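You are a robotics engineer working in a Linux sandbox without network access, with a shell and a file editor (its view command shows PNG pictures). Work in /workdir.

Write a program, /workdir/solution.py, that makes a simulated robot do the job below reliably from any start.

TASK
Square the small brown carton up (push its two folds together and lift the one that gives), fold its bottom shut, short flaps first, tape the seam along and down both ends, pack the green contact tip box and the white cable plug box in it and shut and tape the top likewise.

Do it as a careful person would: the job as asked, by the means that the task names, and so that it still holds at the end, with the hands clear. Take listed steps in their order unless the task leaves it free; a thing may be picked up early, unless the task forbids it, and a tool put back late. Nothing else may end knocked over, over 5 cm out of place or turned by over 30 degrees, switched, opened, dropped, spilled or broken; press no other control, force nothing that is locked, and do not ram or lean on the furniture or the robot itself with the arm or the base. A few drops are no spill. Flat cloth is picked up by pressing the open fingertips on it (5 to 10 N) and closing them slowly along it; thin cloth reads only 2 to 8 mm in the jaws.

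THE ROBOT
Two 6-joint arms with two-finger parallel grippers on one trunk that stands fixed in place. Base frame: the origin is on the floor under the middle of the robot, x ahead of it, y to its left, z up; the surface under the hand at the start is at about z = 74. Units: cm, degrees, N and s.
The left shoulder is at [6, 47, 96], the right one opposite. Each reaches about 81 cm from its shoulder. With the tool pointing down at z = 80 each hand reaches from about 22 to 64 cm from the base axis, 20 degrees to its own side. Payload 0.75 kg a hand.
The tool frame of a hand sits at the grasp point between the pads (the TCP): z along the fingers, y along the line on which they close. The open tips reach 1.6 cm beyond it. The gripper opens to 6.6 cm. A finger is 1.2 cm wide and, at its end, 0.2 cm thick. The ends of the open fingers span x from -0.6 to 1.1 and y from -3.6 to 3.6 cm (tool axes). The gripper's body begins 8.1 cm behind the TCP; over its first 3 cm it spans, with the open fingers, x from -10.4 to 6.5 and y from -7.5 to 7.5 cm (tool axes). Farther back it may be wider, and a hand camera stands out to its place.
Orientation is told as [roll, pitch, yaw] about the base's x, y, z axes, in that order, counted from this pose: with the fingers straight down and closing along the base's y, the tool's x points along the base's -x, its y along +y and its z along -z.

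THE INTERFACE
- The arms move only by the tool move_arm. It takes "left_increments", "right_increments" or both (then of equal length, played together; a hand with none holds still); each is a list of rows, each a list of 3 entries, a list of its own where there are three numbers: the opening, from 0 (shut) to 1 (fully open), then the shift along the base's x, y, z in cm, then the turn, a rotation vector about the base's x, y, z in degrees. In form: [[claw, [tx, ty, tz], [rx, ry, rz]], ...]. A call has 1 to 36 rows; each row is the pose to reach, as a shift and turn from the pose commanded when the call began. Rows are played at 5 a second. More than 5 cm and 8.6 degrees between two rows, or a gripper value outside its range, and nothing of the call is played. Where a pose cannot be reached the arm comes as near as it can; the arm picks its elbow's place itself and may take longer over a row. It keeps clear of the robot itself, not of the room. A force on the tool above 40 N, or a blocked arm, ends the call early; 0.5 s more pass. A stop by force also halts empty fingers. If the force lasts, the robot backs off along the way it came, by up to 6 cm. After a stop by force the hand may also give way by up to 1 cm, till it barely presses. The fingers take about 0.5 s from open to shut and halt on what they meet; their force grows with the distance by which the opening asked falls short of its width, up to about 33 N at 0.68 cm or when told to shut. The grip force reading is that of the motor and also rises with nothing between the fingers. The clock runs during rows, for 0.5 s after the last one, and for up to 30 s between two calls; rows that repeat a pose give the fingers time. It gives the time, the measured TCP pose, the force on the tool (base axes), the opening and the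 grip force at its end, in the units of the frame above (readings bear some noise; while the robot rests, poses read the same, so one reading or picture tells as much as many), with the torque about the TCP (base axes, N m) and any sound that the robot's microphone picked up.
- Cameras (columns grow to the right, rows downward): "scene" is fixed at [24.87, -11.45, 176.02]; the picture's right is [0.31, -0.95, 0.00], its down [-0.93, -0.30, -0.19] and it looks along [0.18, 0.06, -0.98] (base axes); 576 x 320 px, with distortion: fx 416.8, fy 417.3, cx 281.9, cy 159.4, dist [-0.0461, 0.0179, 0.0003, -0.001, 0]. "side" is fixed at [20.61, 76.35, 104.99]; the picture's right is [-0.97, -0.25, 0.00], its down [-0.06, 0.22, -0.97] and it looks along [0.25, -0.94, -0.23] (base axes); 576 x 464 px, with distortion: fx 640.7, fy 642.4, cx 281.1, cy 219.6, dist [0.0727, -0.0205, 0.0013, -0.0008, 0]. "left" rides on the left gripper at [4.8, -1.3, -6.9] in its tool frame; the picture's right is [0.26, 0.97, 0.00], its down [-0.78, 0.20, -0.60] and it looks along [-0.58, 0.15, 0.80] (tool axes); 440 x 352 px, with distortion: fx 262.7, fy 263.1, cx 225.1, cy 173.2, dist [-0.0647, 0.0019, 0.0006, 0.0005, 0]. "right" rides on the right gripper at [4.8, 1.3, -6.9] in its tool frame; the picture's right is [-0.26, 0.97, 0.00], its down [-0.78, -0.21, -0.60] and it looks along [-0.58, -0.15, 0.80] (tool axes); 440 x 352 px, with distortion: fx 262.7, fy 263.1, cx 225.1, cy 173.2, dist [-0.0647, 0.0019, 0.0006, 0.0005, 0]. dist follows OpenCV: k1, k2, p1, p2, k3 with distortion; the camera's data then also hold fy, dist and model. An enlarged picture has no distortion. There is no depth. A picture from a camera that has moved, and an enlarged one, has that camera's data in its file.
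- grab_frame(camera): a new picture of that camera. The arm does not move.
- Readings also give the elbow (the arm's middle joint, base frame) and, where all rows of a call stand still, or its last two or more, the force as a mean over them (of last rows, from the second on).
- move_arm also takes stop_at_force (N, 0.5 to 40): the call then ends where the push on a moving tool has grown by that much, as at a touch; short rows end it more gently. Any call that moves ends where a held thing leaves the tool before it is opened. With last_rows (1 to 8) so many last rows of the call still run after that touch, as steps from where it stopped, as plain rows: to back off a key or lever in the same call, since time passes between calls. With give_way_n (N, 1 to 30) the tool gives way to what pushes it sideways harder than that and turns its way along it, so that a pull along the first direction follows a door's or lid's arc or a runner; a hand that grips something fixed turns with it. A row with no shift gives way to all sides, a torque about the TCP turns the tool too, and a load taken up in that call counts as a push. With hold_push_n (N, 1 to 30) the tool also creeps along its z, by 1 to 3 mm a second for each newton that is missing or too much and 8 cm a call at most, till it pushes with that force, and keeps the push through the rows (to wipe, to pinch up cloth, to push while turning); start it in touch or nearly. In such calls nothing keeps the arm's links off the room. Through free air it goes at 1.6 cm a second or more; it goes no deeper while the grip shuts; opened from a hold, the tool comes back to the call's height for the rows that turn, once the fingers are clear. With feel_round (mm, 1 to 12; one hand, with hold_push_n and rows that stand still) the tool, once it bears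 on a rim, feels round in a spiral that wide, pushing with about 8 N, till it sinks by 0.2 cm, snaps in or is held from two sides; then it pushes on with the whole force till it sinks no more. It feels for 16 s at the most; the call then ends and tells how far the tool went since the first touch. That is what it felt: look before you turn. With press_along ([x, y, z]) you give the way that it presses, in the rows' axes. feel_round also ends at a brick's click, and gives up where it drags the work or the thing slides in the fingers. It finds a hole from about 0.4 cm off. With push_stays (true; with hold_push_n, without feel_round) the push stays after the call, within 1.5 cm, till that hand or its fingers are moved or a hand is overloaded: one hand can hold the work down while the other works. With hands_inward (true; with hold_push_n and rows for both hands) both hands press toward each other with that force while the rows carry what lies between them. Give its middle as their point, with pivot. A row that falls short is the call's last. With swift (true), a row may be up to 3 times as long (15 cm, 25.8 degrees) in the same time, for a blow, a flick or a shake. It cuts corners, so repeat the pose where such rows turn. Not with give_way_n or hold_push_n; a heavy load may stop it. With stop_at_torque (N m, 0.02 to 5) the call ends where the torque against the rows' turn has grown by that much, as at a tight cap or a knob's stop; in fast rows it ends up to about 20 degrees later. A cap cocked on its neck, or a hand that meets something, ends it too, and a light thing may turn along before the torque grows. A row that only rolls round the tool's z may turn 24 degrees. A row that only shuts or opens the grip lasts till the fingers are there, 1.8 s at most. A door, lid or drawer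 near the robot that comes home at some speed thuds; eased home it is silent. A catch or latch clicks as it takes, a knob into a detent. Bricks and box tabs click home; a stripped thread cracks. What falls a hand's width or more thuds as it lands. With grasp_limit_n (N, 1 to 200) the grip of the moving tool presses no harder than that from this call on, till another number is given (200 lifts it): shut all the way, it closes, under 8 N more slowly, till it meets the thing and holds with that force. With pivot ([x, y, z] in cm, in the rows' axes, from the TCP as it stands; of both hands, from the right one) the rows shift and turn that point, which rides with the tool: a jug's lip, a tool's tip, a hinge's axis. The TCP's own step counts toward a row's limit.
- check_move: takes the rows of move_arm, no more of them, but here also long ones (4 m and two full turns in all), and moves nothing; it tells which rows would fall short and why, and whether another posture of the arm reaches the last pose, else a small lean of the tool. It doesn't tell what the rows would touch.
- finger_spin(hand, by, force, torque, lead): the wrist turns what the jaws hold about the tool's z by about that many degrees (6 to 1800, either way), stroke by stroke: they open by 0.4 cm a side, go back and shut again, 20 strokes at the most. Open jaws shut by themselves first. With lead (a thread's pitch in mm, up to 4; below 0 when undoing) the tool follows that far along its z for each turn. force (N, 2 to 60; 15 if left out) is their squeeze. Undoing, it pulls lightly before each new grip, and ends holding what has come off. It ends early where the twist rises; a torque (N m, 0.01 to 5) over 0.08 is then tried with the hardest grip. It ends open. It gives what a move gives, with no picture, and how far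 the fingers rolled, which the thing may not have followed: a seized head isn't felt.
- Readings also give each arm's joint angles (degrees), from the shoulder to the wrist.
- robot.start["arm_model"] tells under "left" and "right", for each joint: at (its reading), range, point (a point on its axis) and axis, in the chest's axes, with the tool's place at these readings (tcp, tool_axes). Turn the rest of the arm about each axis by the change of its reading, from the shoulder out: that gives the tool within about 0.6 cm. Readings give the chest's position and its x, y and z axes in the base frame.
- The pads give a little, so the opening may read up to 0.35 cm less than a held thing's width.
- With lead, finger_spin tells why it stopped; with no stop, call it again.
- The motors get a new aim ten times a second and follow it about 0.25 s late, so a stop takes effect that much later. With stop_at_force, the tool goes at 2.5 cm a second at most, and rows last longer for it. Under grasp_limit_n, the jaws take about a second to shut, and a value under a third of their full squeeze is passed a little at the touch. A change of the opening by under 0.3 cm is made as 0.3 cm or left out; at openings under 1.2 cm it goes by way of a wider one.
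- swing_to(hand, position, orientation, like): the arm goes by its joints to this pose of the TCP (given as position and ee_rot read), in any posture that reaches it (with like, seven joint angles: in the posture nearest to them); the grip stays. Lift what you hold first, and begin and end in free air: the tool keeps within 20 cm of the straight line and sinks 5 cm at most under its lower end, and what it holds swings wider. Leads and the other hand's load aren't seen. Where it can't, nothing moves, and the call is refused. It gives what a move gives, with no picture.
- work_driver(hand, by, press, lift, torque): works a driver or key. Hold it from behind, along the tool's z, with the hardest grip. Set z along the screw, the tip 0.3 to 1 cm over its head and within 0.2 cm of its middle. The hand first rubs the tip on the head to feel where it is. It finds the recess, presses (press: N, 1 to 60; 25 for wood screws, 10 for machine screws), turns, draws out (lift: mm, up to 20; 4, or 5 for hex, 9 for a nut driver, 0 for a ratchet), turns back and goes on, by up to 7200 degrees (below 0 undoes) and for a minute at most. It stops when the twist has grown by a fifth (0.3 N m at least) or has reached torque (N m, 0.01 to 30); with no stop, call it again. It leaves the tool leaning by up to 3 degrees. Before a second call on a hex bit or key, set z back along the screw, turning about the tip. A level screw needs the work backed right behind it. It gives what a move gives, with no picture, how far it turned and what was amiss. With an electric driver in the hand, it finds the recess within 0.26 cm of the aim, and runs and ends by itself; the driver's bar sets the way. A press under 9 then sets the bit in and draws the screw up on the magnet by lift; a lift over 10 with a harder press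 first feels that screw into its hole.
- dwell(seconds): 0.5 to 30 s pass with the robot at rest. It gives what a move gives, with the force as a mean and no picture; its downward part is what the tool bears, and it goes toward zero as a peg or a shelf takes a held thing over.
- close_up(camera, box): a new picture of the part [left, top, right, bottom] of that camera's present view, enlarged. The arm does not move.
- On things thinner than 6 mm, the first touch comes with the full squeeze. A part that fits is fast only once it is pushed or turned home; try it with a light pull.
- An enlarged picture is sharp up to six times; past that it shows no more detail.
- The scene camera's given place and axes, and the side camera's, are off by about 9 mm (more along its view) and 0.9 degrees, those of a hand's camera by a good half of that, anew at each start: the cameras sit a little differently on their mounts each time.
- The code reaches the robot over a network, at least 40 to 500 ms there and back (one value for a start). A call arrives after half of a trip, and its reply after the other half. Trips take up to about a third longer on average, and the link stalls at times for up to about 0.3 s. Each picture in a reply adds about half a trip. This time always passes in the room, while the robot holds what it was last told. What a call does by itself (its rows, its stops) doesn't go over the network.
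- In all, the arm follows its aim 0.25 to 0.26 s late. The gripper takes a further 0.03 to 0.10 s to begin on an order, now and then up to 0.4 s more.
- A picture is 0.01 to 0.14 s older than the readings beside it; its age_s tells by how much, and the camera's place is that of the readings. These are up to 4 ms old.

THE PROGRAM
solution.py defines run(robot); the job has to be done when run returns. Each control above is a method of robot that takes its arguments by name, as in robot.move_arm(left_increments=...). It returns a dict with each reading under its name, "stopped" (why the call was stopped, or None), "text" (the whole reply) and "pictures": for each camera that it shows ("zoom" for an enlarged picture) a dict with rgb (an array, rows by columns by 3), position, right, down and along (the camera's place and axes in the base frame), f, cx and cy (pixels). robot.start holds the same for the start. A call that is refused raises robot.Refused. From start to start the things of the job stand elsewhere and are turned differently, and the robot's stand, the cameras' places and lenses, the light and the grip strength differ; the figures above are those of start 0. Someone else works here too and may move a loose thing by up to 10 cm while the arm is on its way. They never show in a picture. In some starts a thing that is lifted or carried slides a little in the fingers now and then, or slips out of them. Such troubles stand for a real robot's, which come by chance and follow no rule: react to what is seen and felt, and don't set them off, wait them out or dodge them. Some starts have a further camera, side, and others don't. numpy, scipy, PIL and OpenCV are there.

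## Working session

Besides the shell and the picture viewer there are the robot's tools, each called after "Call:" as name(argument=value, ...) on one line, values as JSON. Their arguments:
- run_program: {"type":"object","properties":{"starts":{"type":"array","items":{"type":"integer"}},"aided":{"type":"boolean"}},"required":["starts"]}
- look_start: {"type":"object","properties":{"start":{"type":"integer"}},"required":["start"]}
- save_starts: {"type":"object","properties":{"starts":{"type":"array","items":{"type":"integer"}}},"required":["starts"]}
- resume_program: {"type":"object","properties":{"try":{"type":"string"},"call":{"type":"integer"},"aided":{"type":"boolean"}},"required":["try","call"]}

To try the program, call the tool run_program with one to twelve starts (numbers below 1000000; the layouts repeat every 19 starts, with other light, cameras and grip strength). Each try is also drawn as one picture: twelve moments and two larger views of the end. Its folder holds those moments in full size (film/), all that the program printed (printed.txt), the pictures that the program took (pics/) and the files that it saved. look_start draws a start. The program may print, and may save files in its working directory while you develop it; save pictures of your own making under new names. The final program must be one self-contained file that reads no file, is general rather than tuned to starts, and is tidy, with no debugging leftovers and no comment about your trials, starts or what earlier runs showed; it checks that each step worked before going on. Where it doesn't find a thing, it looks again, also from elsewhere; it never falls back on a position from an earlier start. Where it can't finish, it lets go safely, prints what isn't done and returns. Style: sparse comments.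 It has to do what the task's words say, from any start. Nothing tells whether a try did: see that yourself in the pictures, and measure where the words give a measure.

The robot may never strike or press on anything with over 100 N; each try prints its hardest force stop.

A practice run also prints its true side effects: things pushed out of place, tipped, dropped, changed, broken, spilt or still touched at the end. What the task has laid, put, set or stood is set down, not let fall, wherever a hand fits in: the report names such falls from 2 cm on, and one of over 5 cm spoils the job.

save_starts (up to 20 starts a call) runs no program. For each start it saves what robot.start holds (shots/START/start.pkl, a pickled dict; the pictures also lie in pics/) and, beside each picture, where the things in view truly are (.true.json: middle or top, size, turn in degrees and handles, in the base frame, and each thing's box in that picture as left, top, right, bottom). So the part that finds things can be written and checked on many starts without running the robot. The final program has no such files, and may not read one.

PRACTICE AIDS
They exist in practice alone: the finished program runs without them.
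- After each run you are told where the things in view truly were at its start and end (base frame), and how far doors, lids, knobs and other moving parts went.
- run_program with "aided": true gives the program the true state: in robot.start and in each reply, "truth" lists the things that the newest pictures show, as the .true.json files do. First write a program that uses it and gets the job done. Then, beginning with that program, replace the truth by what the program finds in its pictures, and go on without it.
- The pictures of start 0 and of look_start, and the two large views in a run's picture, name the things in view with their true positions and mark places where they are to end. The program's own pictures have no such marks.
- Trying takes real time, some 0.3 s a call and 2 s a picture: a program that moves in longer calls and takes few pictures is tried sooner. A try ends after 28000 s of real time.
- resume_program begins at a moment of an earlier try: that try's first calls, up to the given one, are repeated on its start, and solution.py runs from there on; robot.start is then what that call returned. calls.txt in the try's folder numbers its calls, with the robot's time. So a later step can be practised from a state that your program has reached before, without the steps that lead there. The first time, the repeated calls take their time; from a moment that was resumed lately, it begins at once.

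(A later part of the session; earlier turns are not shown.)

```bash
cd /workdir && cat src/f_tape.py
```

```text
    # ------------------------------------------------------------ taping

    def topple_gun(self):
        """Push a gun that stands on edge over, onto its plate if there is room on that side."""
        hand, gun = self.right, self.gun

        def paths():
            place = self.places[gun]
            top = gun.at(place)[0].mean(axis=0) + 3.2 * Z
            for azimuth, lean, roll in product((place[2] - 90, place[2] + 90), (30, 15, 0, -15), (0, 180, 90, -90)):
                path = [by_tip(top + ahead * heading(azimuth) + up * Z, aim(azimuth, lean, roll), 0)
                        for ahead, up in ((-6.5, 14), (-6.5, 0), (3.5, 0), (-4, 3))]
                landing = top + 9 * heading(azimuth)
                if landing[0] > self.edge + 4 and self.off_carton(np.vstack([path[1].p + OUTLINE @ path[1].R.T, landing])) > 1:
                    yield path

        self.arms.move({hand: self.approach(gun, lambda: {hand: hand.choose(paths())})[hand][1:]}, 1.5)

    def grip_handle(self, grip):
        hand = self.right
        self.arms.move({hand: shifted(grip, 4.5 * Z)})
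        self.arms.settle(hand)
        self.arms.move({hand: [grip] * 2}, 1.0)
        probe("gun", True)
        if not 1.9 < self.arms.grip(hand, 0) < 2.35:
            self.release_handle(grip)
            raise Trouble("cannot take hold of the tape gun")

    def release_handle(self, grip):
        self.right.free()
        self.arms.grip(self.right, 5.3)
        self.arms.move({self.right: shifted(grip, 7 * Z)})

    def relay_gun(self):
        """Lift the gun by its handle's end till it hangs from the fingers, and lay it down afresh, plate down."""
        hand, gun = self.right, self.gun

        def lifting(roll, pull):
            place = self.places[gun]
            end = on_table(place, 2.3) + rot(Z, place[2]) @ (on_handle(gun, 2) * vec(1, 1, 0))
            grip, top = Pose(end, aim(place[2], 0, roll)), 31.5 * Z + pull * heading(bearing(hand.shoulder - end))
            return [shifted(grip, 8 * Z, OPEN), grip, shifted(grip, 10 * Z), shifted(grip, top)]

        def laying(roll):
            yaw = self.gun_home[2]
            end = on_table(self.gun_home, 2.5) + rot(Z, yaw) @ (on_handle(GUN, 2) * vec(1, 1, 0))
            return [Pose(end + ahead * heading(yaw) + up * Z, aim(yaw, lean, roll + 180 * (gun is not GUN)))
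                    for ahead, up, lean in HANDLE_WAY]

        rolls = [roll for roll in (0, 180) if hand.plan(laying(roll))[0] > 0]
        _, grip, *lift = self.approach(gun, lambda: {hand: hand.choose(lifting(roll, pull) for pull in (0, 8, 16) for roll in rolls)})[hand]
        path = laying(0 if grip.R[:, 0] @ heading(self.places[gun][2]) < 0 else 180)
        self.grip_handle(grip)
        hand.take(None, 2.5, np.zeros(3))
        self.arms.move({hand: lift}, 1.5)
        probe("hangs", True)
        self.arms.travel({hand: path}, TABLE + 28)
        probe("there", True)
        self.arms.move({hand: path[1:] + path[-1:]}, 1.2, 4)
        probe("laid", True)
        self.release_handle(path[-1])

    def gun_grips(self, place, up, opening=None):
        """Paths down to the handle. The gun turns to suit fingers that are a little askew, which the wrist may need."""
        for askew in (0, 4, -4, 8, -8):
            grip = Pose(on_table(place) + rot(Z, place[2]) @ self.gun_hold.p, rot(Z, place[2] + askew) @ GUN_HOLD.R)
            if self.off_carton(grip.p + OUTLINE @ grip.R.T) > 1:
                yield [shifted(grip, vec(-0.2, 0, 1) * up, opening), grip]

    def can_take_gun(self, place):
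        return any(self.right.plan(path)[0] > 1 for path in self.gun_grips(place, 9))

    def ready_gun(self):
        """Get the gun to lie on its plate, where the hand can take it."""
        self.gun_hold = held(9)
        for _ in range(TRIES):
            self.find_gun()
            if self.gun is GUN and self.can_take_gun(self.places[GUN]):
                return
            if self.gun_home is None:
                self.gun_home = vec(self.work_place[0] + 12, self.places[GUN][1], 0)
            with carrying_on():
                self.topple_gun() if self.gun in GUNS_ON_EDGE else self.relay_gun()
            self.withdraw(self.right)
        raise Trouble("the tape gun lies where it cannot be taken")

    def take_gun(self):
        self.ready_gun()
        hand = self.right
        grip = self.approach(GUN, lambda: {hand: hand.choose(self.gun_grips(self.places[GUN], 9, 5.3), 4)})[hand][1]
        if self.gun_home is None:
            self.gun_home = self.places[GUN]
        self.grip_handle(grip)
        hand.take(GUN, 2.5, vec(4, 1, 0) @ GUN_HOLD.R, (block((-18.4, 11.6), (-7.3, 5.3), (-1, 5.3)) - GUN_HOLD.p) @ GUN_HOLD.R)

    def put_gun_back(self):
        hand = self.right
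        above, grip = hand.choose(self.gun_grips(self.gun_home, 4), 4)
        if hand.at.p[1] > -55 and hand.at.p[2] > 85:
            self.arms.travel({hand: self.hanging()}, self.on_rim(0, 0, 4)[2])
        self.arms.travel({hand: [above, grip]}, 78)
        self.arms.settle(hand)
        self.arms.press({hand: shifted(grip, -0.2 * Z)}, speed=0.8)
        self.release_handle(grip)

    def return_gun(self):
        """Get the gun to lie where it was taken from."""
        for _ in range(4):
            if self.right.holds is GUN:
                with carrying_on():
                    self.put_gun_back()
            self.find_gun()
            if self.gun_home is None or self.gun is GUN and (np.abs(wrap(self.places[GUN] - self.gun_home)) < (2.5, 2.5, 16)).all():
                self.gun_home = None
                return
            self.take_gun()
        raise Trouble("the tape gun is not back in its place")

    def roller_at(self, step, off=0.0):
        """The gun is pulled from right to left, head down, its handle leading."""
        along, up, lean = step[:3]
        back = heading(self.places[self.carton][2])
        across = np.cross(back, Z)
        first, last, tilt = self.gun_slant
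        lean, tilt = np.interp(lean, (-30, 0, 65), (first, 0, last)), np.interp(lean, (0, 65), (0, tilt))
        gun = rot(back, tilt) @ rot(across, lean) @ np.column_stack([-Z, back, across])
        creep = np.interp(along, (8, 13), (0.25, -0.3))  # on the top the roller creeps toward the robot
        roller = self.on_rim(along, creep, up) - (off * unit(self.roller_push(step)) if any(step[3:]) else 0)
        return Pose(roller + gun @ (self.gun_hold.p - ROLLER), gun @ self.gun_hold.R)

    def roller_push(self, step):
        return step[3] * heading(self.places[self.carton][2]) + step[4] * Z

    def hanging(self):
        """Here the gun can turn between lying and hanging, low over the table and clear of the carton."""
        return Pose(vec(self.work_place[0] + 7, -60, 100), self.roller_at((0, 0, 3)).R)

    def slant_gun(self):
        """Lean the gun less at the walls, or tilt it sideways at the last one, only as far as the arm needs."""
        for (last, tilt), first in product(((65, 0), (65, 4), (60, 0), (63, 8), (56, 4), (56, 8), (56, 12)), (-30, -20, -10, 0)):
            self.gun_slant = first, last, tilt
            path = [self.hanging(), *map(self.roller_at, TAPE_WAY)]
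            if self.right.plan(path)[0] > 5:
                break
        log("  tilt", self.gun_slant, self.right.plan(path)[0])
        return path

    def see_hold(self, views):
        """Add an overhead view, and find from all so far how the gun has drooped and slid in the fingers."""
        def gun(x):
            return [(corners - held(*x).p) @ held(*x).R for corners in HANGING_GUN.solids]

        tool, usual = self.right.at, vec(9, 0, 0, 0)
        view = self.eyes.place(self.eyes.shoot_round([tool.p + corners @ tool.R.T for corners in gun(usual)], 7))
        views.append(view.moved(tool.R.T, (view.position - tool.p) @ tool.R))
        x, unsure, fitting = fit_outlines(lambda x: (views, [gun(x)]), usual, vec(6, 1, 2, 0.5), [HANGING_GUN], 3)
        log("  hold", x, unsure, fitting)
        pickle.dump(({'zoom': {k: v for k, v in view.__dict__.items() if k != 'colours'}}, tuple(tool), self.arms.robot.truth, self.places[self.carton]), open(f'gun_{self.arms.robot.n}.pkl', 'wb'))  # dev
        if len(views) > 1 and fitting > 0.45 and unsure[0] < 1.5 and unsure[2] < 0.8 and abs(x[2]) < 2.5:
            self.gun_hold = held(*x)
            return True
        return False

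    def bring_gun(self):
        self.arms.travel({self.right: self.slant_gun()}, 79)
        views = []
        for step in ((21, -2, -20), (19, -3, 5), (21, 2, -30), (20, -2, -8)):
            pose = shifted(self.roller_at(step), 4 * heading(self.places[self.carton][2] - 90))
            if self.right.plan([self.right.goal, pose])[0] > 3:
                self.arms.move({self.right: [pose] * 2})
                if self.see_hold(views):
                    self.slant_gun()
                    self.arms.move({self.right: self.roller_at(TAPE_WAY[0])})
                    self.arms.settle(self.right)
                    return
        raise Trouble("the tape gun does not sit well in the hand")

    def anchor(self):
        """Hold the carton down beside the seam, out of the gun's way."""
        hand = self.left
        path = hand.choose([by_corner(self.on_rim(-9, 6.5, up), self.toward(azimuth, lean), 0) for up in (4, 0.3)]
                           for lean in (55, 45) for azimuth in (-50, -42, -58))
        if hand.busy:
            self.arms.move({hand: [shifted(hand.goal, 2 * Z), backed(shifted(hand.goal, 2 * Z), 4)]}, 1.5)
        self.arms.travel({hand: path}, self.on_rim(0, 0, 3)[2])
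        self.arms.bear_down(hand, path[1], 20)
        hand.busy = True
        probe("anchor" + F(), True)
        self.look(self.carton)

    def roll(self, steps):
        """Roll tape onto one face, following the card and pressing harder where no tape is heard to come."""
        hand, roller, force = self.right, (ROLLER - self.gun_hold.p) @ self.gun_hold.R, self.roller_push(steps[0])
        inward = -Z if force[2] < -2 else heading(bearing(force))
        depth, lead = 0, np.zeros(3)
        for step in steps:
            pose, rips = self.roller_at(step), self.arms.rips
            for deeper in (0, 0.2, 0.4, 0.6):
                self.arms.move({hand: [shifted(pose, (depth + deeper) * inward + lead)] * 2}, 1.0, 4, {hand: (force, roller)})
                gshow((step[:2], round(depth + deeper, 1), lead.round(1)))
                miss = hand.at.p - pose.p + (hand.at.R - pose.R) @ roller
                depth = np.clip(miss @ inward, -0.8, 1.4)
                lead = np.clip(lead - 0.6 * (miss - (miss @ inward) * inward), -1, 1)
                if self.arms.rips > rips:
                    break

    def lay_tape(self):
        """Pass along the seam. The left hand makes way once the tape holds the flaps."""
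        self.look(self.carton)
        if not self.left.busy:
            self.anchor()
        self.bring_gun()
        passed, rips = [], self.arms.rips
        try:
            for (left_half, *push), steps in groupby(TAPE_WAY, lambda step: (step[0] < 4, *step[3:])):
                steps = list(steps)
                if left_half and self.folded < TAPED:
                    if self.arms.rips < rips + 4:
                        raise Trouble("no tape is heard to come off the roll")
                    self.folded = TAPED
                    self.anchor()
                passed += steps
                if any(push):
                    self.roll(steps)
                else:
                    self.arms.move({self.right: [*map(self.roller_at, steps)]}, 1.0, 4)
                    gshow(steps[-1][:2])
        except Trouble:
            here = min(range(len(passed)), key=lambda i: np.linalg.norm(self.roller_at(passed[i]).p - self.right.at.p))
            self.arms.move({self.right: [self.roller_at(step, 3) for step in passed[here::-1]]}, 1.5)
            raise

    def leave_carton(self):
        if self.left.busy:
            self.arms.press({self.left: shifted(self.left.goal, 4 * Z)})
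            self.left.free()
        self.floor = self.on_rim(0, 0, 4)[2]
        self.rest(self.left)

    def tape_shows(self, view, spots):
        """For each spot of the seam, whether it is of a deeper colour than the card to either side."""
        shows = []
        for along, up in spots:
            row = vec(*[self.on_rim(along, across, up) for across in (-1.2, -0.8, 0.8, 1.2, -6.5, -5.5, -4.5, 4.5, 5.5, 6.5)])
            seam, beside = np.split(sample(view.colours.warmth + 2 * view.colours.redness, view.project(row[None]))[0], [4])
            card = beside[beside > 0.15]
            shows.append(len(card) > 1 and np.median(seam) > np.median(card) + 0.1)
            self.contrasts.append(np.median(seam) - np.median(card) if len(card) > 1 else 0)  # dev
        log("  tape", vec(*self.contrasts)); self.contrasts = []  # dev
        return np.array(shows)

    def is_taped(self, tail):
        """Look at each end with a hand's camera, and at the top with all three, as the tape may glare in one."""
        self.contrasts = []  # dev
        self.look(self.carton)
        top = [(along, 0) for along in range(-10, 11, 2)]
        taped = self.tape_shows(self.eyes.place(self.eyes.shoot_round(self.carton.at(self.places[self.carton]))), top)
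        for hand in (self.left, self.right):
            middle = self.on_rim(12.35 * hand.side, 0, -3)
            inward = self.places[self.carton][2] + 90 + 90 * hand.side
            aside = np.sign(wrap(bearing(middle - hand.shoulder) - inward))
            view = self.view_of(hand, middle, (25, 15, 35), 26, [inward + aside * angle for angle in (0, 20, 40)])
            self.rest(hand)
            if not self.tape_shows(view, [(12.35 * hand.side, up) for up in (-0.9, -2.85, -4.6)[:tail]]).all():
                return False
            taped |= self.tape_shows(view, top)
        return taped.all()

    def tape(self):
        if self.folded < TAPED and not self.left.busy:
            self.shut_flaps()
        passes = 0
        for _ in range(TRIES):
            if self.folded < TAPED:
                self.check_level(self.left)
            with carrying_on():
                self.take_gun()
                self.lay_tape()
                passes += 1
                self.leave_carton()
            with carrying_on():
                self.return_gun()
            if self.folded == TAPED and not self.right.busy:
                self.leave_carton()
                if self.is_taped(3 if passes < 2 else 2):
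                    return
        raise Trouble("the seam is not taped all along")
```

```bash
cd /workdir && cat src/d_job.py
```

```text
# ---------------------------------------------------------------- the job

TRIES = 6
BOXES = (GREEN_BOX, WHITE_BOX)
YAWS = {FLAT: range(-130, -49, 4), GREEN_BOX: range(-90, 90, 9), WHITE_BOX: range(-90, 90, 9),
        UPTURNED: range(-40, 41, 5), UPRIGHT: range(-40, 41, 5)}
# Angle of a short flap, and how far from its crease it is pushed.
SHORT_STROKE = ((20, 5.5), (50, 5.3), (75, 4.6), (95, 4.2), (115, 4.7), (132, 5.8))
# The finger that folds the far flap: across the carton, and up from its rim.
LONG_STROKE = ((6.2, 11), (6.2, 5.5), (5.2, 3.5), (3.7, 1.3), (3.3, 0.3))
# The tool in the gun's own frame. Leaning so, the gripper's bracket soon stops the gun's droop.
GUN_HOLD = Pose(vec(-8, -2.8, 2.1), aim(0, 38, 180))
# The roller's way: along the carton, up from its rim, the gun's forward lean; then its push along and up, where it lays tape.
# The leans keep each push nearly in line with the handle, as the gun easily twists in the fingers.
TAPE_WAY = ((19, -3.5, -30, 0, 0), (15.5, -4.6, -30, 0, 0),
            *((13.5, up, -30, -6, 1) for up in (-4.6, -3, -1.3)),
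            (14, 2.3, -20, 0, 0), (11.2, 2.5, 3, 0, 0),
            *((along, 1.5, 3, -2, -7) for along in range(11, -12, -2)),
            (-12.7, 2.8, 28, 0, 0), (-14.4, 1.8, 65, 0, 0), (-14.3, -0.2, 65, 0, 0),
            *((-13.5, up, 65, 6, 1.5) for up in (-0.3, -2.4, -4.4)),
            (-18.5, -3.5, 50, 0, 0), (-19, 5, 15, 0, 0))
# The way of the handle's end when a hanging gun is laid down: ahead of and above its last place, and the fingers' lean.
HANDLE_WAY = ((22, 31, 55), (21, 28.5, 55), (16, 27.5, 50), (10, 26, 40), (4, 22, 30), (1, 15, 15), (0, 8, 5), (0, 0, 0))
# After x, y and yaw, a standing carton's place tells its skew and the angles of these flaps.
FAR, NEAR, LEFT, RIGHT = range(4, 8)
UNFOLDED = (0, 0, 0, 0, 0)
# How far the upper end of the carton has been shut.
SLACK, BRACED, LEFT_IN, FAR_IN, NEAR_IN, TAPED = range(6)
# Hand-camera views for calibration: azimuth from the arm's own, lean, roll, distance.
SURVEY = {"left": [(-60, 55, -120, 34), (-50, 45, 165, 34), (-20, 35, -75, 34), (0, 15, -60, 28), (50, 25, 0, 34), (20, 55, -135, 34)],
          "right": [(-90, 45, -135, 34), (-30, 50, -120, 34), (-60, 0, -150, 28), (90, 45, 120, 34), (30, 55, 165, 34), (10, 40, -150, 28)]}


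def looking(point, R, distance):
    """Pose from which the hand's camera sees the point between the open fingers."""
    return Pose(point - R @ (distance * vec(-0.42, 0, 0.9) + vec(4.8, 0, -6.9)), R, OPEN)


def held(droop, twist=0.0, slide=0.0, aside=0.0):
    """The tool in the frame of a gun that has moved in the fingers."""
    return Pose(GUN_HOLD.p + vec(slide, 0, aside), from_rotvec((0, droop, twist)).T @ GUN_HOLD.R)


class Job:
    def __init__(self, robot):
        self.arms = Arms(robot)
        self.eyes = Eyes(self.arms)
        self.left, self.right = self.arms.left, self.arms.right
        self.places = {}
        self.floor = 95
        self.carton, self.folded = FLAT, SLACK
        self.gun, self.gun_home = GUN, None

    def attempt(self, step):
        for _ in range(TRIES - 1):
            with carrying_on():
                return step()
            self.let_go()
        step()

    def withdraw(self, hand):
        hand.free()
        hand.interrupted = None
        with suppress(Trouble):
            opened = hand.at._replace(opening=max(hand.width, 3))
            self.arms.move({hand: [opened] * 3 + [backed(opened, 7)]}, 1.5)

    def let_go(self):
        """Put down what the hands carry, and take them off the work."""
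        with suppress(Trouble):
            if self.left.holds in BOXES:
                self.set_box_down()
            if self.right.holds is GUN:
                self.put_gun_back()
        self.withdraw(self.right)
        self.withdraw(self.left)
        for hand in (self.right, self.left):
            with suppress(Trouble):
                self.rest(hand)

    # ------------------------------------------------------------ looking about

    def rest(self, *hands):
        self.arms.travel({hand: Pose(vec(24, -55 * hand.side, 110), aim(0, 10), OPEN) for hand in hands}, self.floor)

    def lookouts(self, hand):
        """Views of the table: from overhead, then with the hand's camera."""
        yield self.eyes.view("scene")
        for ahead, aside in ((42, 0), (45, 20), (42, -15), (45, 40)):
            yield self.view_of(hand, vec(ahead, hand.shoulder[1] + aside * hand.side, TABLE), [10])

    def search(self, thing):
        hand = self.left if thing in BOXES else self.right
        for view in self.lookouts(hand):
            for within in (16, np.inf):
                guess = spot(view, thing, YAWS[thing], hand.shoulder, self.places.get(thing), within)
                if guess is not None:
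                    place = self.eyes.locate(thing, guess, [view, self.eyes.place(self.eyes.shoot_round(thing.at(guess)))])
                    if place is not None:
                        return place
        raise Trouble(f"cannot find the {thing.name}")

    def find_gun(self):
        """After a fall the gun may lie any way."""
        self.rest(self.right)
        for view in self.lookouts(self.right):
            guesses = {gun: guess for gun in GUNS if (guess := spot_gun(view, gun)) is not None}
            if not guesses:
                continue
            gun = max(guesses, key=lambda gun: gun_likeness(view, gun, guesses[gun]))
            views = [view, self.eyes.place(self.eyes.shoot_round(gun.at(guesses[gun])))]
            if gun is not GUN:
                views.append(self.view_of(self.right, on_table(guesses[gun], 5), (25, 10, -10), 42))
            places = {gun: place for gun in guesses if (place := self.eyes.locate(gun, guesses[gun], views)) is not None}
            gun = max(guesses, key=lambda gun: sum(gun_likeness(view, gun, (guesses | places)[gun]) for view in views))
            log("  gun lies", GUNS.index(gun), places.get(gun), things(self.arms.robot.truth).get("red tape gun"))
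            if gun in places:
                self.gun, self.places[gun] = gun, places[gun]
                return
        raise Trouble("cannot find the tape gun")

    def view_of(self, hand, point, leans, distance=46, azimuths=None):
        path = hand.choose([looking(point, aim(azimuth, lean), distance)]
                           for lean in leans for azimuth in azimuths or [bearing(point - hand.shoulder)])
        self.arms.travel({hand: path}, self.floor)
        return self.eyes.view(hand.name)

    def search_sleeve(self):
        """From overhead alone a lean of its walls looks like a shift, so also look at it from the side."""
        overhead = self.eyes.view("scene")
        guesses = [spot(overhead, FLAT, YAWS[FLAT], self.right.shoulder, vec(0, 0, 0, angle), np.inf) for angle in (88, 65, 40, 8)]
        guesses = [guess for guess in guesses if guess is not None]
        for lean in (20, 5) if guesses else ():
            view = self.view_of(self.right, np.vstack(FLAT.at(guesses[0])).mean(axis=0), [lean, lean + 12])
            places = [place for guess in guesses if (place := self.eyes.locate(FLAT, guess, [overhead, view])) is not None]
            if places:
                return max(places, key=lambda place: view.agreement(FLAT, place))
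        raise Trouble("cannot find the carton")

    def glance(self, thing, *hands):
        """Bring a thing's place up to date without moving. False if it is not seen near its last place."""
        views = [self.eyes.view(hand.name) for hand in hands]
        place = self.eyes.locate(thing, self.places[thing], views) if views and thing is not self.carton else None
        if place is None:
            views.append(self.eyes.place(self.eyes.shoot_round(thing.at(self.places[thing]))))
            place = self.eyes.locate(thing, self.places[thing], views)
        if place is not None:
            self.places[thing] = place
        return place is not None

    def find(self, thing):
        self.rest(*(hand for hand in (self.left, self.right) if not hand.busy))
        if thing in GUNS:
            self.find_gun()
            if self.gun is not thing:
                raise Trouble("the tape gun has turned over")
            return
        if thing in BOXES:
            with suppress(Trouble):
                self.places[thing] = self.search(thing)
                return
            thing.roll_over()
        self.places[thing] = self.search_sleeve() if thing is FLAT else self.search(thing)

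    def is_held(self, thing):
        return thing is self.carton and any(hand.busy and not hand.holds for hand in (self.left, self.right))

    def look(self, thing, *hands):
        if not self.glance(thing, *hands) and not self.is_held(thing):
            self.find(thing)

    def approach(self, thing, plan):
        """Bring hands to the start of the paths that plan() gives, with the thing still where they expect it."""
        trusted, paths = False, plan()
        for _ in range(5):
            self.arms.travel(paths, self.floor)
            seen = self.glance(thing, *paths) or self.is_held(thing)
            if not seen and not trusted:
                self.find(thing)
            last, paths = paths, plan()
            stayed = all(steps_between(last[hand][0], paths[hand][0], 1.8, 6) == 1 for hand in paths)
            if stayed and (seen or trusted):
                return paths
            trusted = stayed
        raise Trouble(f"the {thing.name} does not stay in place")

    def survey(self):
        self.rest(self.left, self.right)
        self.places = {}
        self.places = {thing: self.search(thing) for thing in (FLAT, *BOXES)}
        if not self.calibrate():
            raise Trouble("the hands' cameras do not agree with the overhead one")
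        self.places[FLAT] = vec(*self.places[FLAT], 2)
        self.find(GUN)
        self.rest(self.left, self.right)
        self.lay_out()

    def calibrate(self):
        shots = [self.eyes.shoot_round(thing.at(place)) for thing, place in self.places.items()]
        flat, along = on_table(self.places[FLAT]), heading(self.places[FLAT][2])
        middles = {self.left: (flat - 12 * along + sum(on_table(self.places[box]) for box in BOXES)) / 3,
                   self.right: flat + 8.5 * along}
        for hand, middle in middles.items():
            for azimuth, lean, roll, distance in SURVEY[hand.name]:
                R = aim(bearing(middle - hand.shoulder) + hand.side * azimuth, lean, hand.side * roll)
                pose = looking(middle, R, distance)
                pose = shifted(pose, max(88 - hand.lowest(pose), 0) * Z)
                for _ in range(8):
                    excess = hand.stretch(pose) - np.clip(hand.stretch(pose), 22, 59.5)
                    pose = shifted(pose, 2 * np.sign(excess) * heading(bearing(hand.shoulder - middle)))
                if hand.plan([pose])[0] > 3:
                    self.arms.travel({hand: pose}, 88)
                    shots.append(self.eyes.shoot(hand.name))
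            self.rest(hand)
        agreed = self.eyes.calibrate(shots, self.places)
        self.left.restart()
        self.right.restart()
        return agreed

    def lay_out(self):
        """Choose where on the table each stage of the work is done."""
        view = self.eyes.view("scene")
        colours = view.from_above(TABLE)
        taken = view.fill([solid for thing in (FLAT, *BOXES) for solid in thing.at(self.places[thing])])
        covered = cv2.dilate(sample(taken.astype(np.uint8), view.project(MAP + TABLE * Z)), np.ones((7, 7), np.uint8)) > 0
        top = blobs(closed(colours.blue | covered, 7), 7)[0]
        middle = top[:, (MAP[0, :, 1] > -45) & (MAP[0, :, 1] < 25)]
        self.edge = np.percentile(MAP[middle.argmax(axis=0), 0, 0][middle.any(axis=0)], 30)
        self.free = (top | colours.white) & (MAP[..., 0] > self.edge + 1) & (MAP[..., 0] < max(self.edge + 37, 59))

        x = max(44, self.edge + 12)
        gun_side = np.vstack(GUN.at(self.places[GUN]))[:, 1].max()
        in_reach = self.left.shoulder[1] - 5.6 - np.sqrt(57 ** 2 - (x - self.left.shoulder[0]) ** 2)
        self.flat_place = vec(x, max(gun_side + 48, in_reach) - 12, -90)
        x = max(39, self.edge + 11)
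        self.work_place = vec(x, -15, -68)
        self.tape_place = vec(x, 0.35 * (x - 39) - 16, -48)
        self.pack_place = vec(x, self.left.shoulder[1] - np.sqrt(60 ** 2 - (x - self.left.shoulder[0]) ** 2), -80)

    # ------------------------------------------------------------ moving things about

    def carried(self, thing, pose, target):
        """Where a pose on a thing gets to when the thing goes to the target place."""
        place = self.places[thing]
        turn = rot(Z, target[2] - place[2])
        return Pose(on_table(target) + turn @ (pose.p - on_table(place)), turn @ pose.R)

    def drag(self, hand, thing, plan, opening, above=5):
        """Press the fingertips on a thing and slide it; plan() gives the point to press and the places to pass."""
        def paths():
            point, places = plan()
            touches = (by_tip(point, aim(bearing(point - hand.shoulder), *slant))
                       for slant in ((0, 0), (10, 0), (20, 90), (27, 90))[:2 if opening else 4])
            return {hand: hand.choose([shifted(touch, above * Z, opening), touch, *(self.carried(thing, touch, place) for place in places)]
                                      for touch in touches)}

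        _, touch, *way = self.approach(thing, paths)[hand]
        end = plan()[1][-1]
        self.arms.move({hand: shifted(touch, Z)}, 1.5)
        self.arms.move({hand: touch}, 0.5, push={hand: (-7 * Z, TIP * Z)})
        for pose in way:
            self.arms.move({hand: pose}, 1.5, push={hand: (3 * unit(pose.p - hand.goal.p) - 7 * Z, TIP * Z)})
        probe("drag")
        self.arms.move({hand: [shifted(way[-1], up * Z) for up in (0, above + 1)]})
        self.places[thing][:3] = end
        self.look(thing)

    def box_grips(self, box, place, leans):
        return [Pose(on_table(place, box.size[2] - 0.9), aim(yaw, lean), OPEN) for lean in leans
                for yaw in sorted((place[2], place[2] + 180), key=lambda yaw: abs(wrap(yaw + 35)))]

    def off_carton(self, points):
        """How far points keep from the standing carton."""
        if self.carton is FLAT:
            return np.inf
        place = self.places[self.carton]
        return (np.abs((points - on_table(place)) @ rot(Z, place[2])) - UPTURNED.size / vec(2, 2, 0.9)).max(axis=-1).min()

    def pick_box(self, box, leans):
        """Take a box by its long sides and lift it."""
        hand = self.left

        def paths():
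            grips = sorted(self.box_grips(box, self.places[box], leans), key=lambda grip: -min(self.off_carton(grip.p + OUTLINE @ grip.R.T), 1))
            return [[shifted(grip, 8 * Z), grip] for grip in grips]

        def nearer():
            top, axis = on_table(self.places[box], box.size[2]), heading(self.places[box][2])
            shift = 6 * heading(bearing(hand.shoulder - top))
            return top + np.sign(axis @ shift) * (box.size[0] / 2 - 2) * axis, [self.places[box] + shift]

        for _ in range(6):
            if max(hand.plan(path)[0] for path in paths()) < 4:
                self.drag(hand, box, nearer, 0)
                continue
            grip = self.approach(box, lambda: {hand: hand.choose(paths())})[hand][1]
            self.arms.move({hand: shifted(grip, 3 * Z)})
            self.arms.settle(hand)
            self.arms.move({hand: grip}, 1.0)
            width = self.arms.grip(hand, 0) if hand.at.p[2] - grip.p[2] < 1.3 else 0
            probe(f"gripped {width}")
            if abs(width - box.size[1]) < 0.5:
                hand.take(box, 2, np.zeros(3), (box.at(self.places[box])[0] - hand.at.p) @ grip.R)
                self.box_lean = np.degrees(np.arccos(min(-grip.R[2, 2], 1)))
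                self.arms.move({hand: shifted(grip, 8 * Z)})
                return
            if abs(width - box.size[2]) < 0.4:
                box.roll_over()
            self.arms.grip(hand, OPEN)
            self.arms.move({hand: shifted(grip, 8 * Z)})
        raise Trouble(f"cannot take hold of the {box.name}")

    def rooms_for(self, box, others, lean=20):
        """Places where a box is out of the way and easy to pack from, the nearest first."""
        flat = FLAT.at(self.places[FLAT]) if self.carton is FLAT else []
        swept = np.vstack(flat + FLAT.at(self.flat_place))
        squaring = Thing("", "", block((-18, 30), (-14, 14), (0,)), block((-29, 0), (-4.5, 4.5), (0,)),
                         block((-24, -16), (-8, 8), (0,))).at(self.flat_place)
        carton = UPRIGHT.at((*self.pack_place, *UNFOLDED))
        taken = ~self.free | footprint([*flat, *others], 1.0)
        needed = footprint([swept, *squaring, drum(17, (0,)) + on_table(self.work_place), *carton], 1.0)
        tall = footprint(carton, 2.0) | (MAP[..., 0] < PLATFORM[0] + 3)
        x, y, yaw = self.places[box]
        moves = np.hypot(MAP[..., 0] - x, MAP[..., 1] - y)
        width = box.size[1] / 2
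        options = []
        for turned in (yaw, *range(-90, 90, 15)):
            grip = self.box_grips(box, (0, 0, turned), [lean])[0]
            reach = np.linalg.norm(MAP + grip.p - WRIST * grip.R[:, 2] - self.left.shoulder, axis=2)
            needs = Thing("", "", box.solids[0], block((-2, 2), (-width - 1.7, width + 1.7), (0,))).at((0, 0, turned))
            cost = moves + abs(wrap(turned - yaw, 180)) / 20 + 1000 * (reach > 58) + 400 * (MAP[..., 1] > 42)
            cost += 400 * share(3 * taken + needed, stencil(needs, 0.4)) + 200 * share(tall, stencil([grip.p + OUTLINE[:8] @ grip.R.T]))
            options.append((cost.min(), vec(*MAP.reshape(-1, 3)[cost.argmin()][:2], turned)))
        options.sort(key=lambda option: option[0])
        return [room for cost, room in options if cost < options[0][0] + 20]

    def parking(self, box, lean=20):
        """The long white box has the first choice of room."""
        if box is WHITE_BOX:
            return self.rooms_for(box, GREEN_BOX.at(self.places[GREEN_BOX]), lean)
        return self.rooms_for(box, WHITE_BOX.at(self.places[WHITE_BOX]) + WHITE_BOX.at(self.rooms_for(WHITE_BOX, [])[0]), lean)

    def set_box_down(self):
        """Park the box in hand, or else put it back where it was."""
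        hand, box = self.left, self.left.holds
        above, down = hand.choose([shifted(grip, (TABLE + up - hand.lowest(grip)) * Z) for up in (6, -0.2)]
                                  for room in (*self.parking(box, self.box_lean), self.places[box])
                                  for grip in self.box_grips(box, room, [self.box_lean]))
        self.arms.travel({hand: [above, down]}, 82 if self.carton is FLAT else self.floor)
        self.arms.press({hand: down._replace(opening=0)}, speed=1.0)
        hand.free()
        self.arms.grip(hand, OPEN)
        self.arms.move({hand: above})
        self.places[box] = vec(*down.p[:2], bearing(down.R[:, 1]) - 90)
        self.look(box, hand)

    def clear_boxes(self):
        for box in BOXES * 3:
            miss = self.parking(box)[0] - self.places[box]
            if np.linalg.norm(miss[:2]) > 1.5 or abs(wrap(miss[2], 180)) > 20:
                self.pick_box(box, (20, 28, 12, 35, 42, 0))
                self.set_box_down()
        self.rest(self.left)

    # ------------------------------------------------------------ squaring up

    def slide_flat(self):
        def plan():
            """A flat only turns under the fingertips while it slides, so a short way is made longer."""
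            start, end = self.places[FLAT][:3], self.flat_place
            first, last = (on_table(place, 1.1) + 9.5 * heading(place[2]) for place in (start, end))
            lacking = np.clip(abs(end[2] - start[2]) - np.linalg.norm(last - first), 0, 10)
            return first, [(start + end) / 2 - lacking / 2 * X, end]

        for ease in (1, 1, 1, 1.5, 2, 2.5):
            if (np.abs(self.places[FLAT][:3] - self.flat_place) < ease * vec(1.8, 1.5, 5)).all():
                return
            self.drag(self.right, FLAT, plan, OPEN, 4 + 17 * sin(self.places[FLAT][3]))
        raise Trouble("cannot slide the flat carton into place")

    def at_near_fold(self, angle, back=0.0, up=0.0):
        """The left fingertips stand on the table against the lower layer, and lean away as the wall rises."""
        x, y, yaw = self.places[FLAT][:3]
        lean = np.interp(angle, (35, 80), (13, 50))
        corner = on_table((x, y), up + 1.2 * sin(lean)) - (12.07 + back) * heading(yaw)
        return Pose(corner - aim(yaw, lean) @ vec(-0.6, 0, TIP), aim(yaw, lean), 4.0)

    def far_fold(self, angle):
        x, y, yaw = self.places[FLAT][:3]
        return on_table((x, y), 0.7 + 17 * sin(angle)) + (12.4 + 17 * cos(angle)) * heading(yaw)

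    def over_far_fold(self, angle, back=0.0, up=0.0):
        """The right fingers overhang the fold, so that they push its upper layer."""
        yaw = self.places[FLAT][2]
        R = aim(yaw + 180, np.interp(angle, (10, 60), (-14, -22)))
        return Pose(self.far_fold(angle) + back * heading(yaw) + (up + 0.3 - angle / 150) * Z - R @ vec(-0.6, 0, 0.8), R, 5.0)

    def round_far_fold(self, angle, back=0.0, up=0.0, gap=0.0):
        """One right finger lies behind the fold, or a gap away from it; the other comes to bear on the top wall."""
        yaw = self.places[FLAT][2]
        R = aim(yaw + 180, 38, 90)
        depth, opening = (np.interp(angle, (35, 80), ends) for ends in ((1.3, 2.2), (6, 3.6)))
        tip = self.far_fold(angle) - depth * (Z + heading(yaw) / np.tan(np.radians(max(angle, 52))))
        return Pose(tip + back * heading(yaw) + up * Z + R @ vec(0, (opening - gap) / 2 * np.sign(R[2, 1]), -TIP), R, opening + gap)

    def squeeze(self, angle, far_pose):
        """Push the two folds together. Returns how far the right hand got beyond its goal."""
        along = heading(self.places[FLAT][2])
        force = np.interp(angle, (30, 50, 90), (12, 9, 5))
        down = np.interp(angle, (0, 90), (0, 5))
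        push = {self.left: (0.7 * force * along - 4 * Z, TIP * Z), self.right: (-force * along - down * Z, TIP * Z)}
        self.arms.press({self.left: self.at_near_fold(angle), self.right: far_pose}, push)
        probe(f"{angle:.0f} {F()}", True)
        return (far_pose.p - self.right.at.p) @ along

    def raise_walls(self, far_hand, angles):
        """Lift the far fold while squeezing. Returns the angle reached."""
        reached = self.places[FLAT][3]
        for angle in angles:
            if self.squeeze(angle, far_hand(angle)) < -1.7:
                break
            reached = angle
        return reached

    def set_stop(self, angle):
        """Stand the left fingertips just short of the near fold; the carton will slide up to them."""
        self.arms.move({self.left: self.at_near_fold(angle, 0.8, 1)})
        self.arms.settle(self.left)
        self.places[FLAT][:2] -= 0.8 * heading(self.places[FLAT][2])[:2]
        self.arms.move({self.left: [self.at_near_fold(angle)] * 2}, 0.5, push={self.left: (-4 * Z, TIP * Z)})

    def break_open(self):
        left, right, near, far = self.left, self.right, self.at_near_fold, self.over_far_fold
        self.slide_flat()
        self.approach(FLAT, lambda: {left: [near(0, 2, 5), near(0), near(80)], right: [far(0, 3, 5), far(0), far(80)]})
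        self.arms.move({right: far(0, 1.2, 1)})
        self.arms.settle(right)
        self.arms.move({right: far(0, 1.2)}, 0.6)
        self.set_stop(0)
        slack = 0
        for _ in range(3):
            beyond = self.squeeze(2, far(2, -slack))
            if beyond < 0.3:
                break
            slack += beyond
        reached = self.raise_walls(lambda angle: far(angle, -slack), (8, 18, 32, 55, 74))
        rest = max(2, reached - 55)
        self.arms.move({right: [far(angle, 0.3 - slack) for angle in np.linspace(reached, rest, 4)] + [far(rest, 4, 1), far(rest, 6, 6)]}, 1.2)
        self.arms.move({left: [near(reached, 1, 0.5), near(reached, 4, 6)]})
        self.places[FLAT] = vec(*self.places[FLAT][:3], rest)

    def bend_over(self):
        """Take the walls well past square, as far as they go; the creases spring back to square."""
        left, right, near, far = self.left, self.right, self.at_near_fold, self.round_far_fold

        def paths():
            angle = self.places[FLAT][3]
            return {left: [near(angle, 4, 5), near(angle), near(90)], right: [far(angle, 4, 5), far(angle), far(90), far(138)]}

        if self.places[FLAT][3] < 45 and abs(self.places[FLAT][1] - self.flat_place[1]) > 6:
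            self.slide_flat()
        self.approach(FLAT, paths)
        angle = self.places[FLAT][3]
        self.set_stop(angle)
        self.arms.move({right: [far(angle, 3), far(angle)]}, 1.2)
        if self.raise_walls(far, [step for step in (22, 40, 57, 70, 80, 89) if step > angle + 2] + [97]) > 90 and right.at.p[2] > right.goal.p[2] - 1.6:
            right.busy = True
            self.arms.press({right: far(98, gap=0.8)}, {right: (-2 * heading(self.places[FLAT][2]) - 11 * Z, TIP * Z)})
            probe("gap" + F(), True)
            self.arms.move({left: [near(90, 4, 2), near(90, 17, 5)]})
            for angle, force in ((107, 10), (120, 7), (130, 6), (138, 8)):
                self.arms.press({right: far(angle, gap=0.8)}, {right: (-force * Z, TIP * Z)})
                probe("over" + F(), True)
                if angle < 110 and right.at.p[2] < right.goal.p[2] - 1.4:
                    break
            self.arms.call("dwell", seconds=8)
            self.arms.move({right: [far(back, 0.5, 0.6, 0.8) for back in (120, 100, 90, 90) if back < angle]}, 1.0)
            right.free()
            self.places[FLAT][3] = 88
        self.arms.press({left: backed(left.goal, 3), right: backed(right.goal, 8, OPEN)})

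    def square_up(self):
        for _ in range(TRIES):
            self.look(FLAT, self.right)
            if self.places[FLAT][3] > 84:
                return
            if self.places[FLAT][3] < 10:
                self.break_open()
            else:
                self.bend_over()
            probe("free", True)
        raise Trouble("cannot square the carton up")
```

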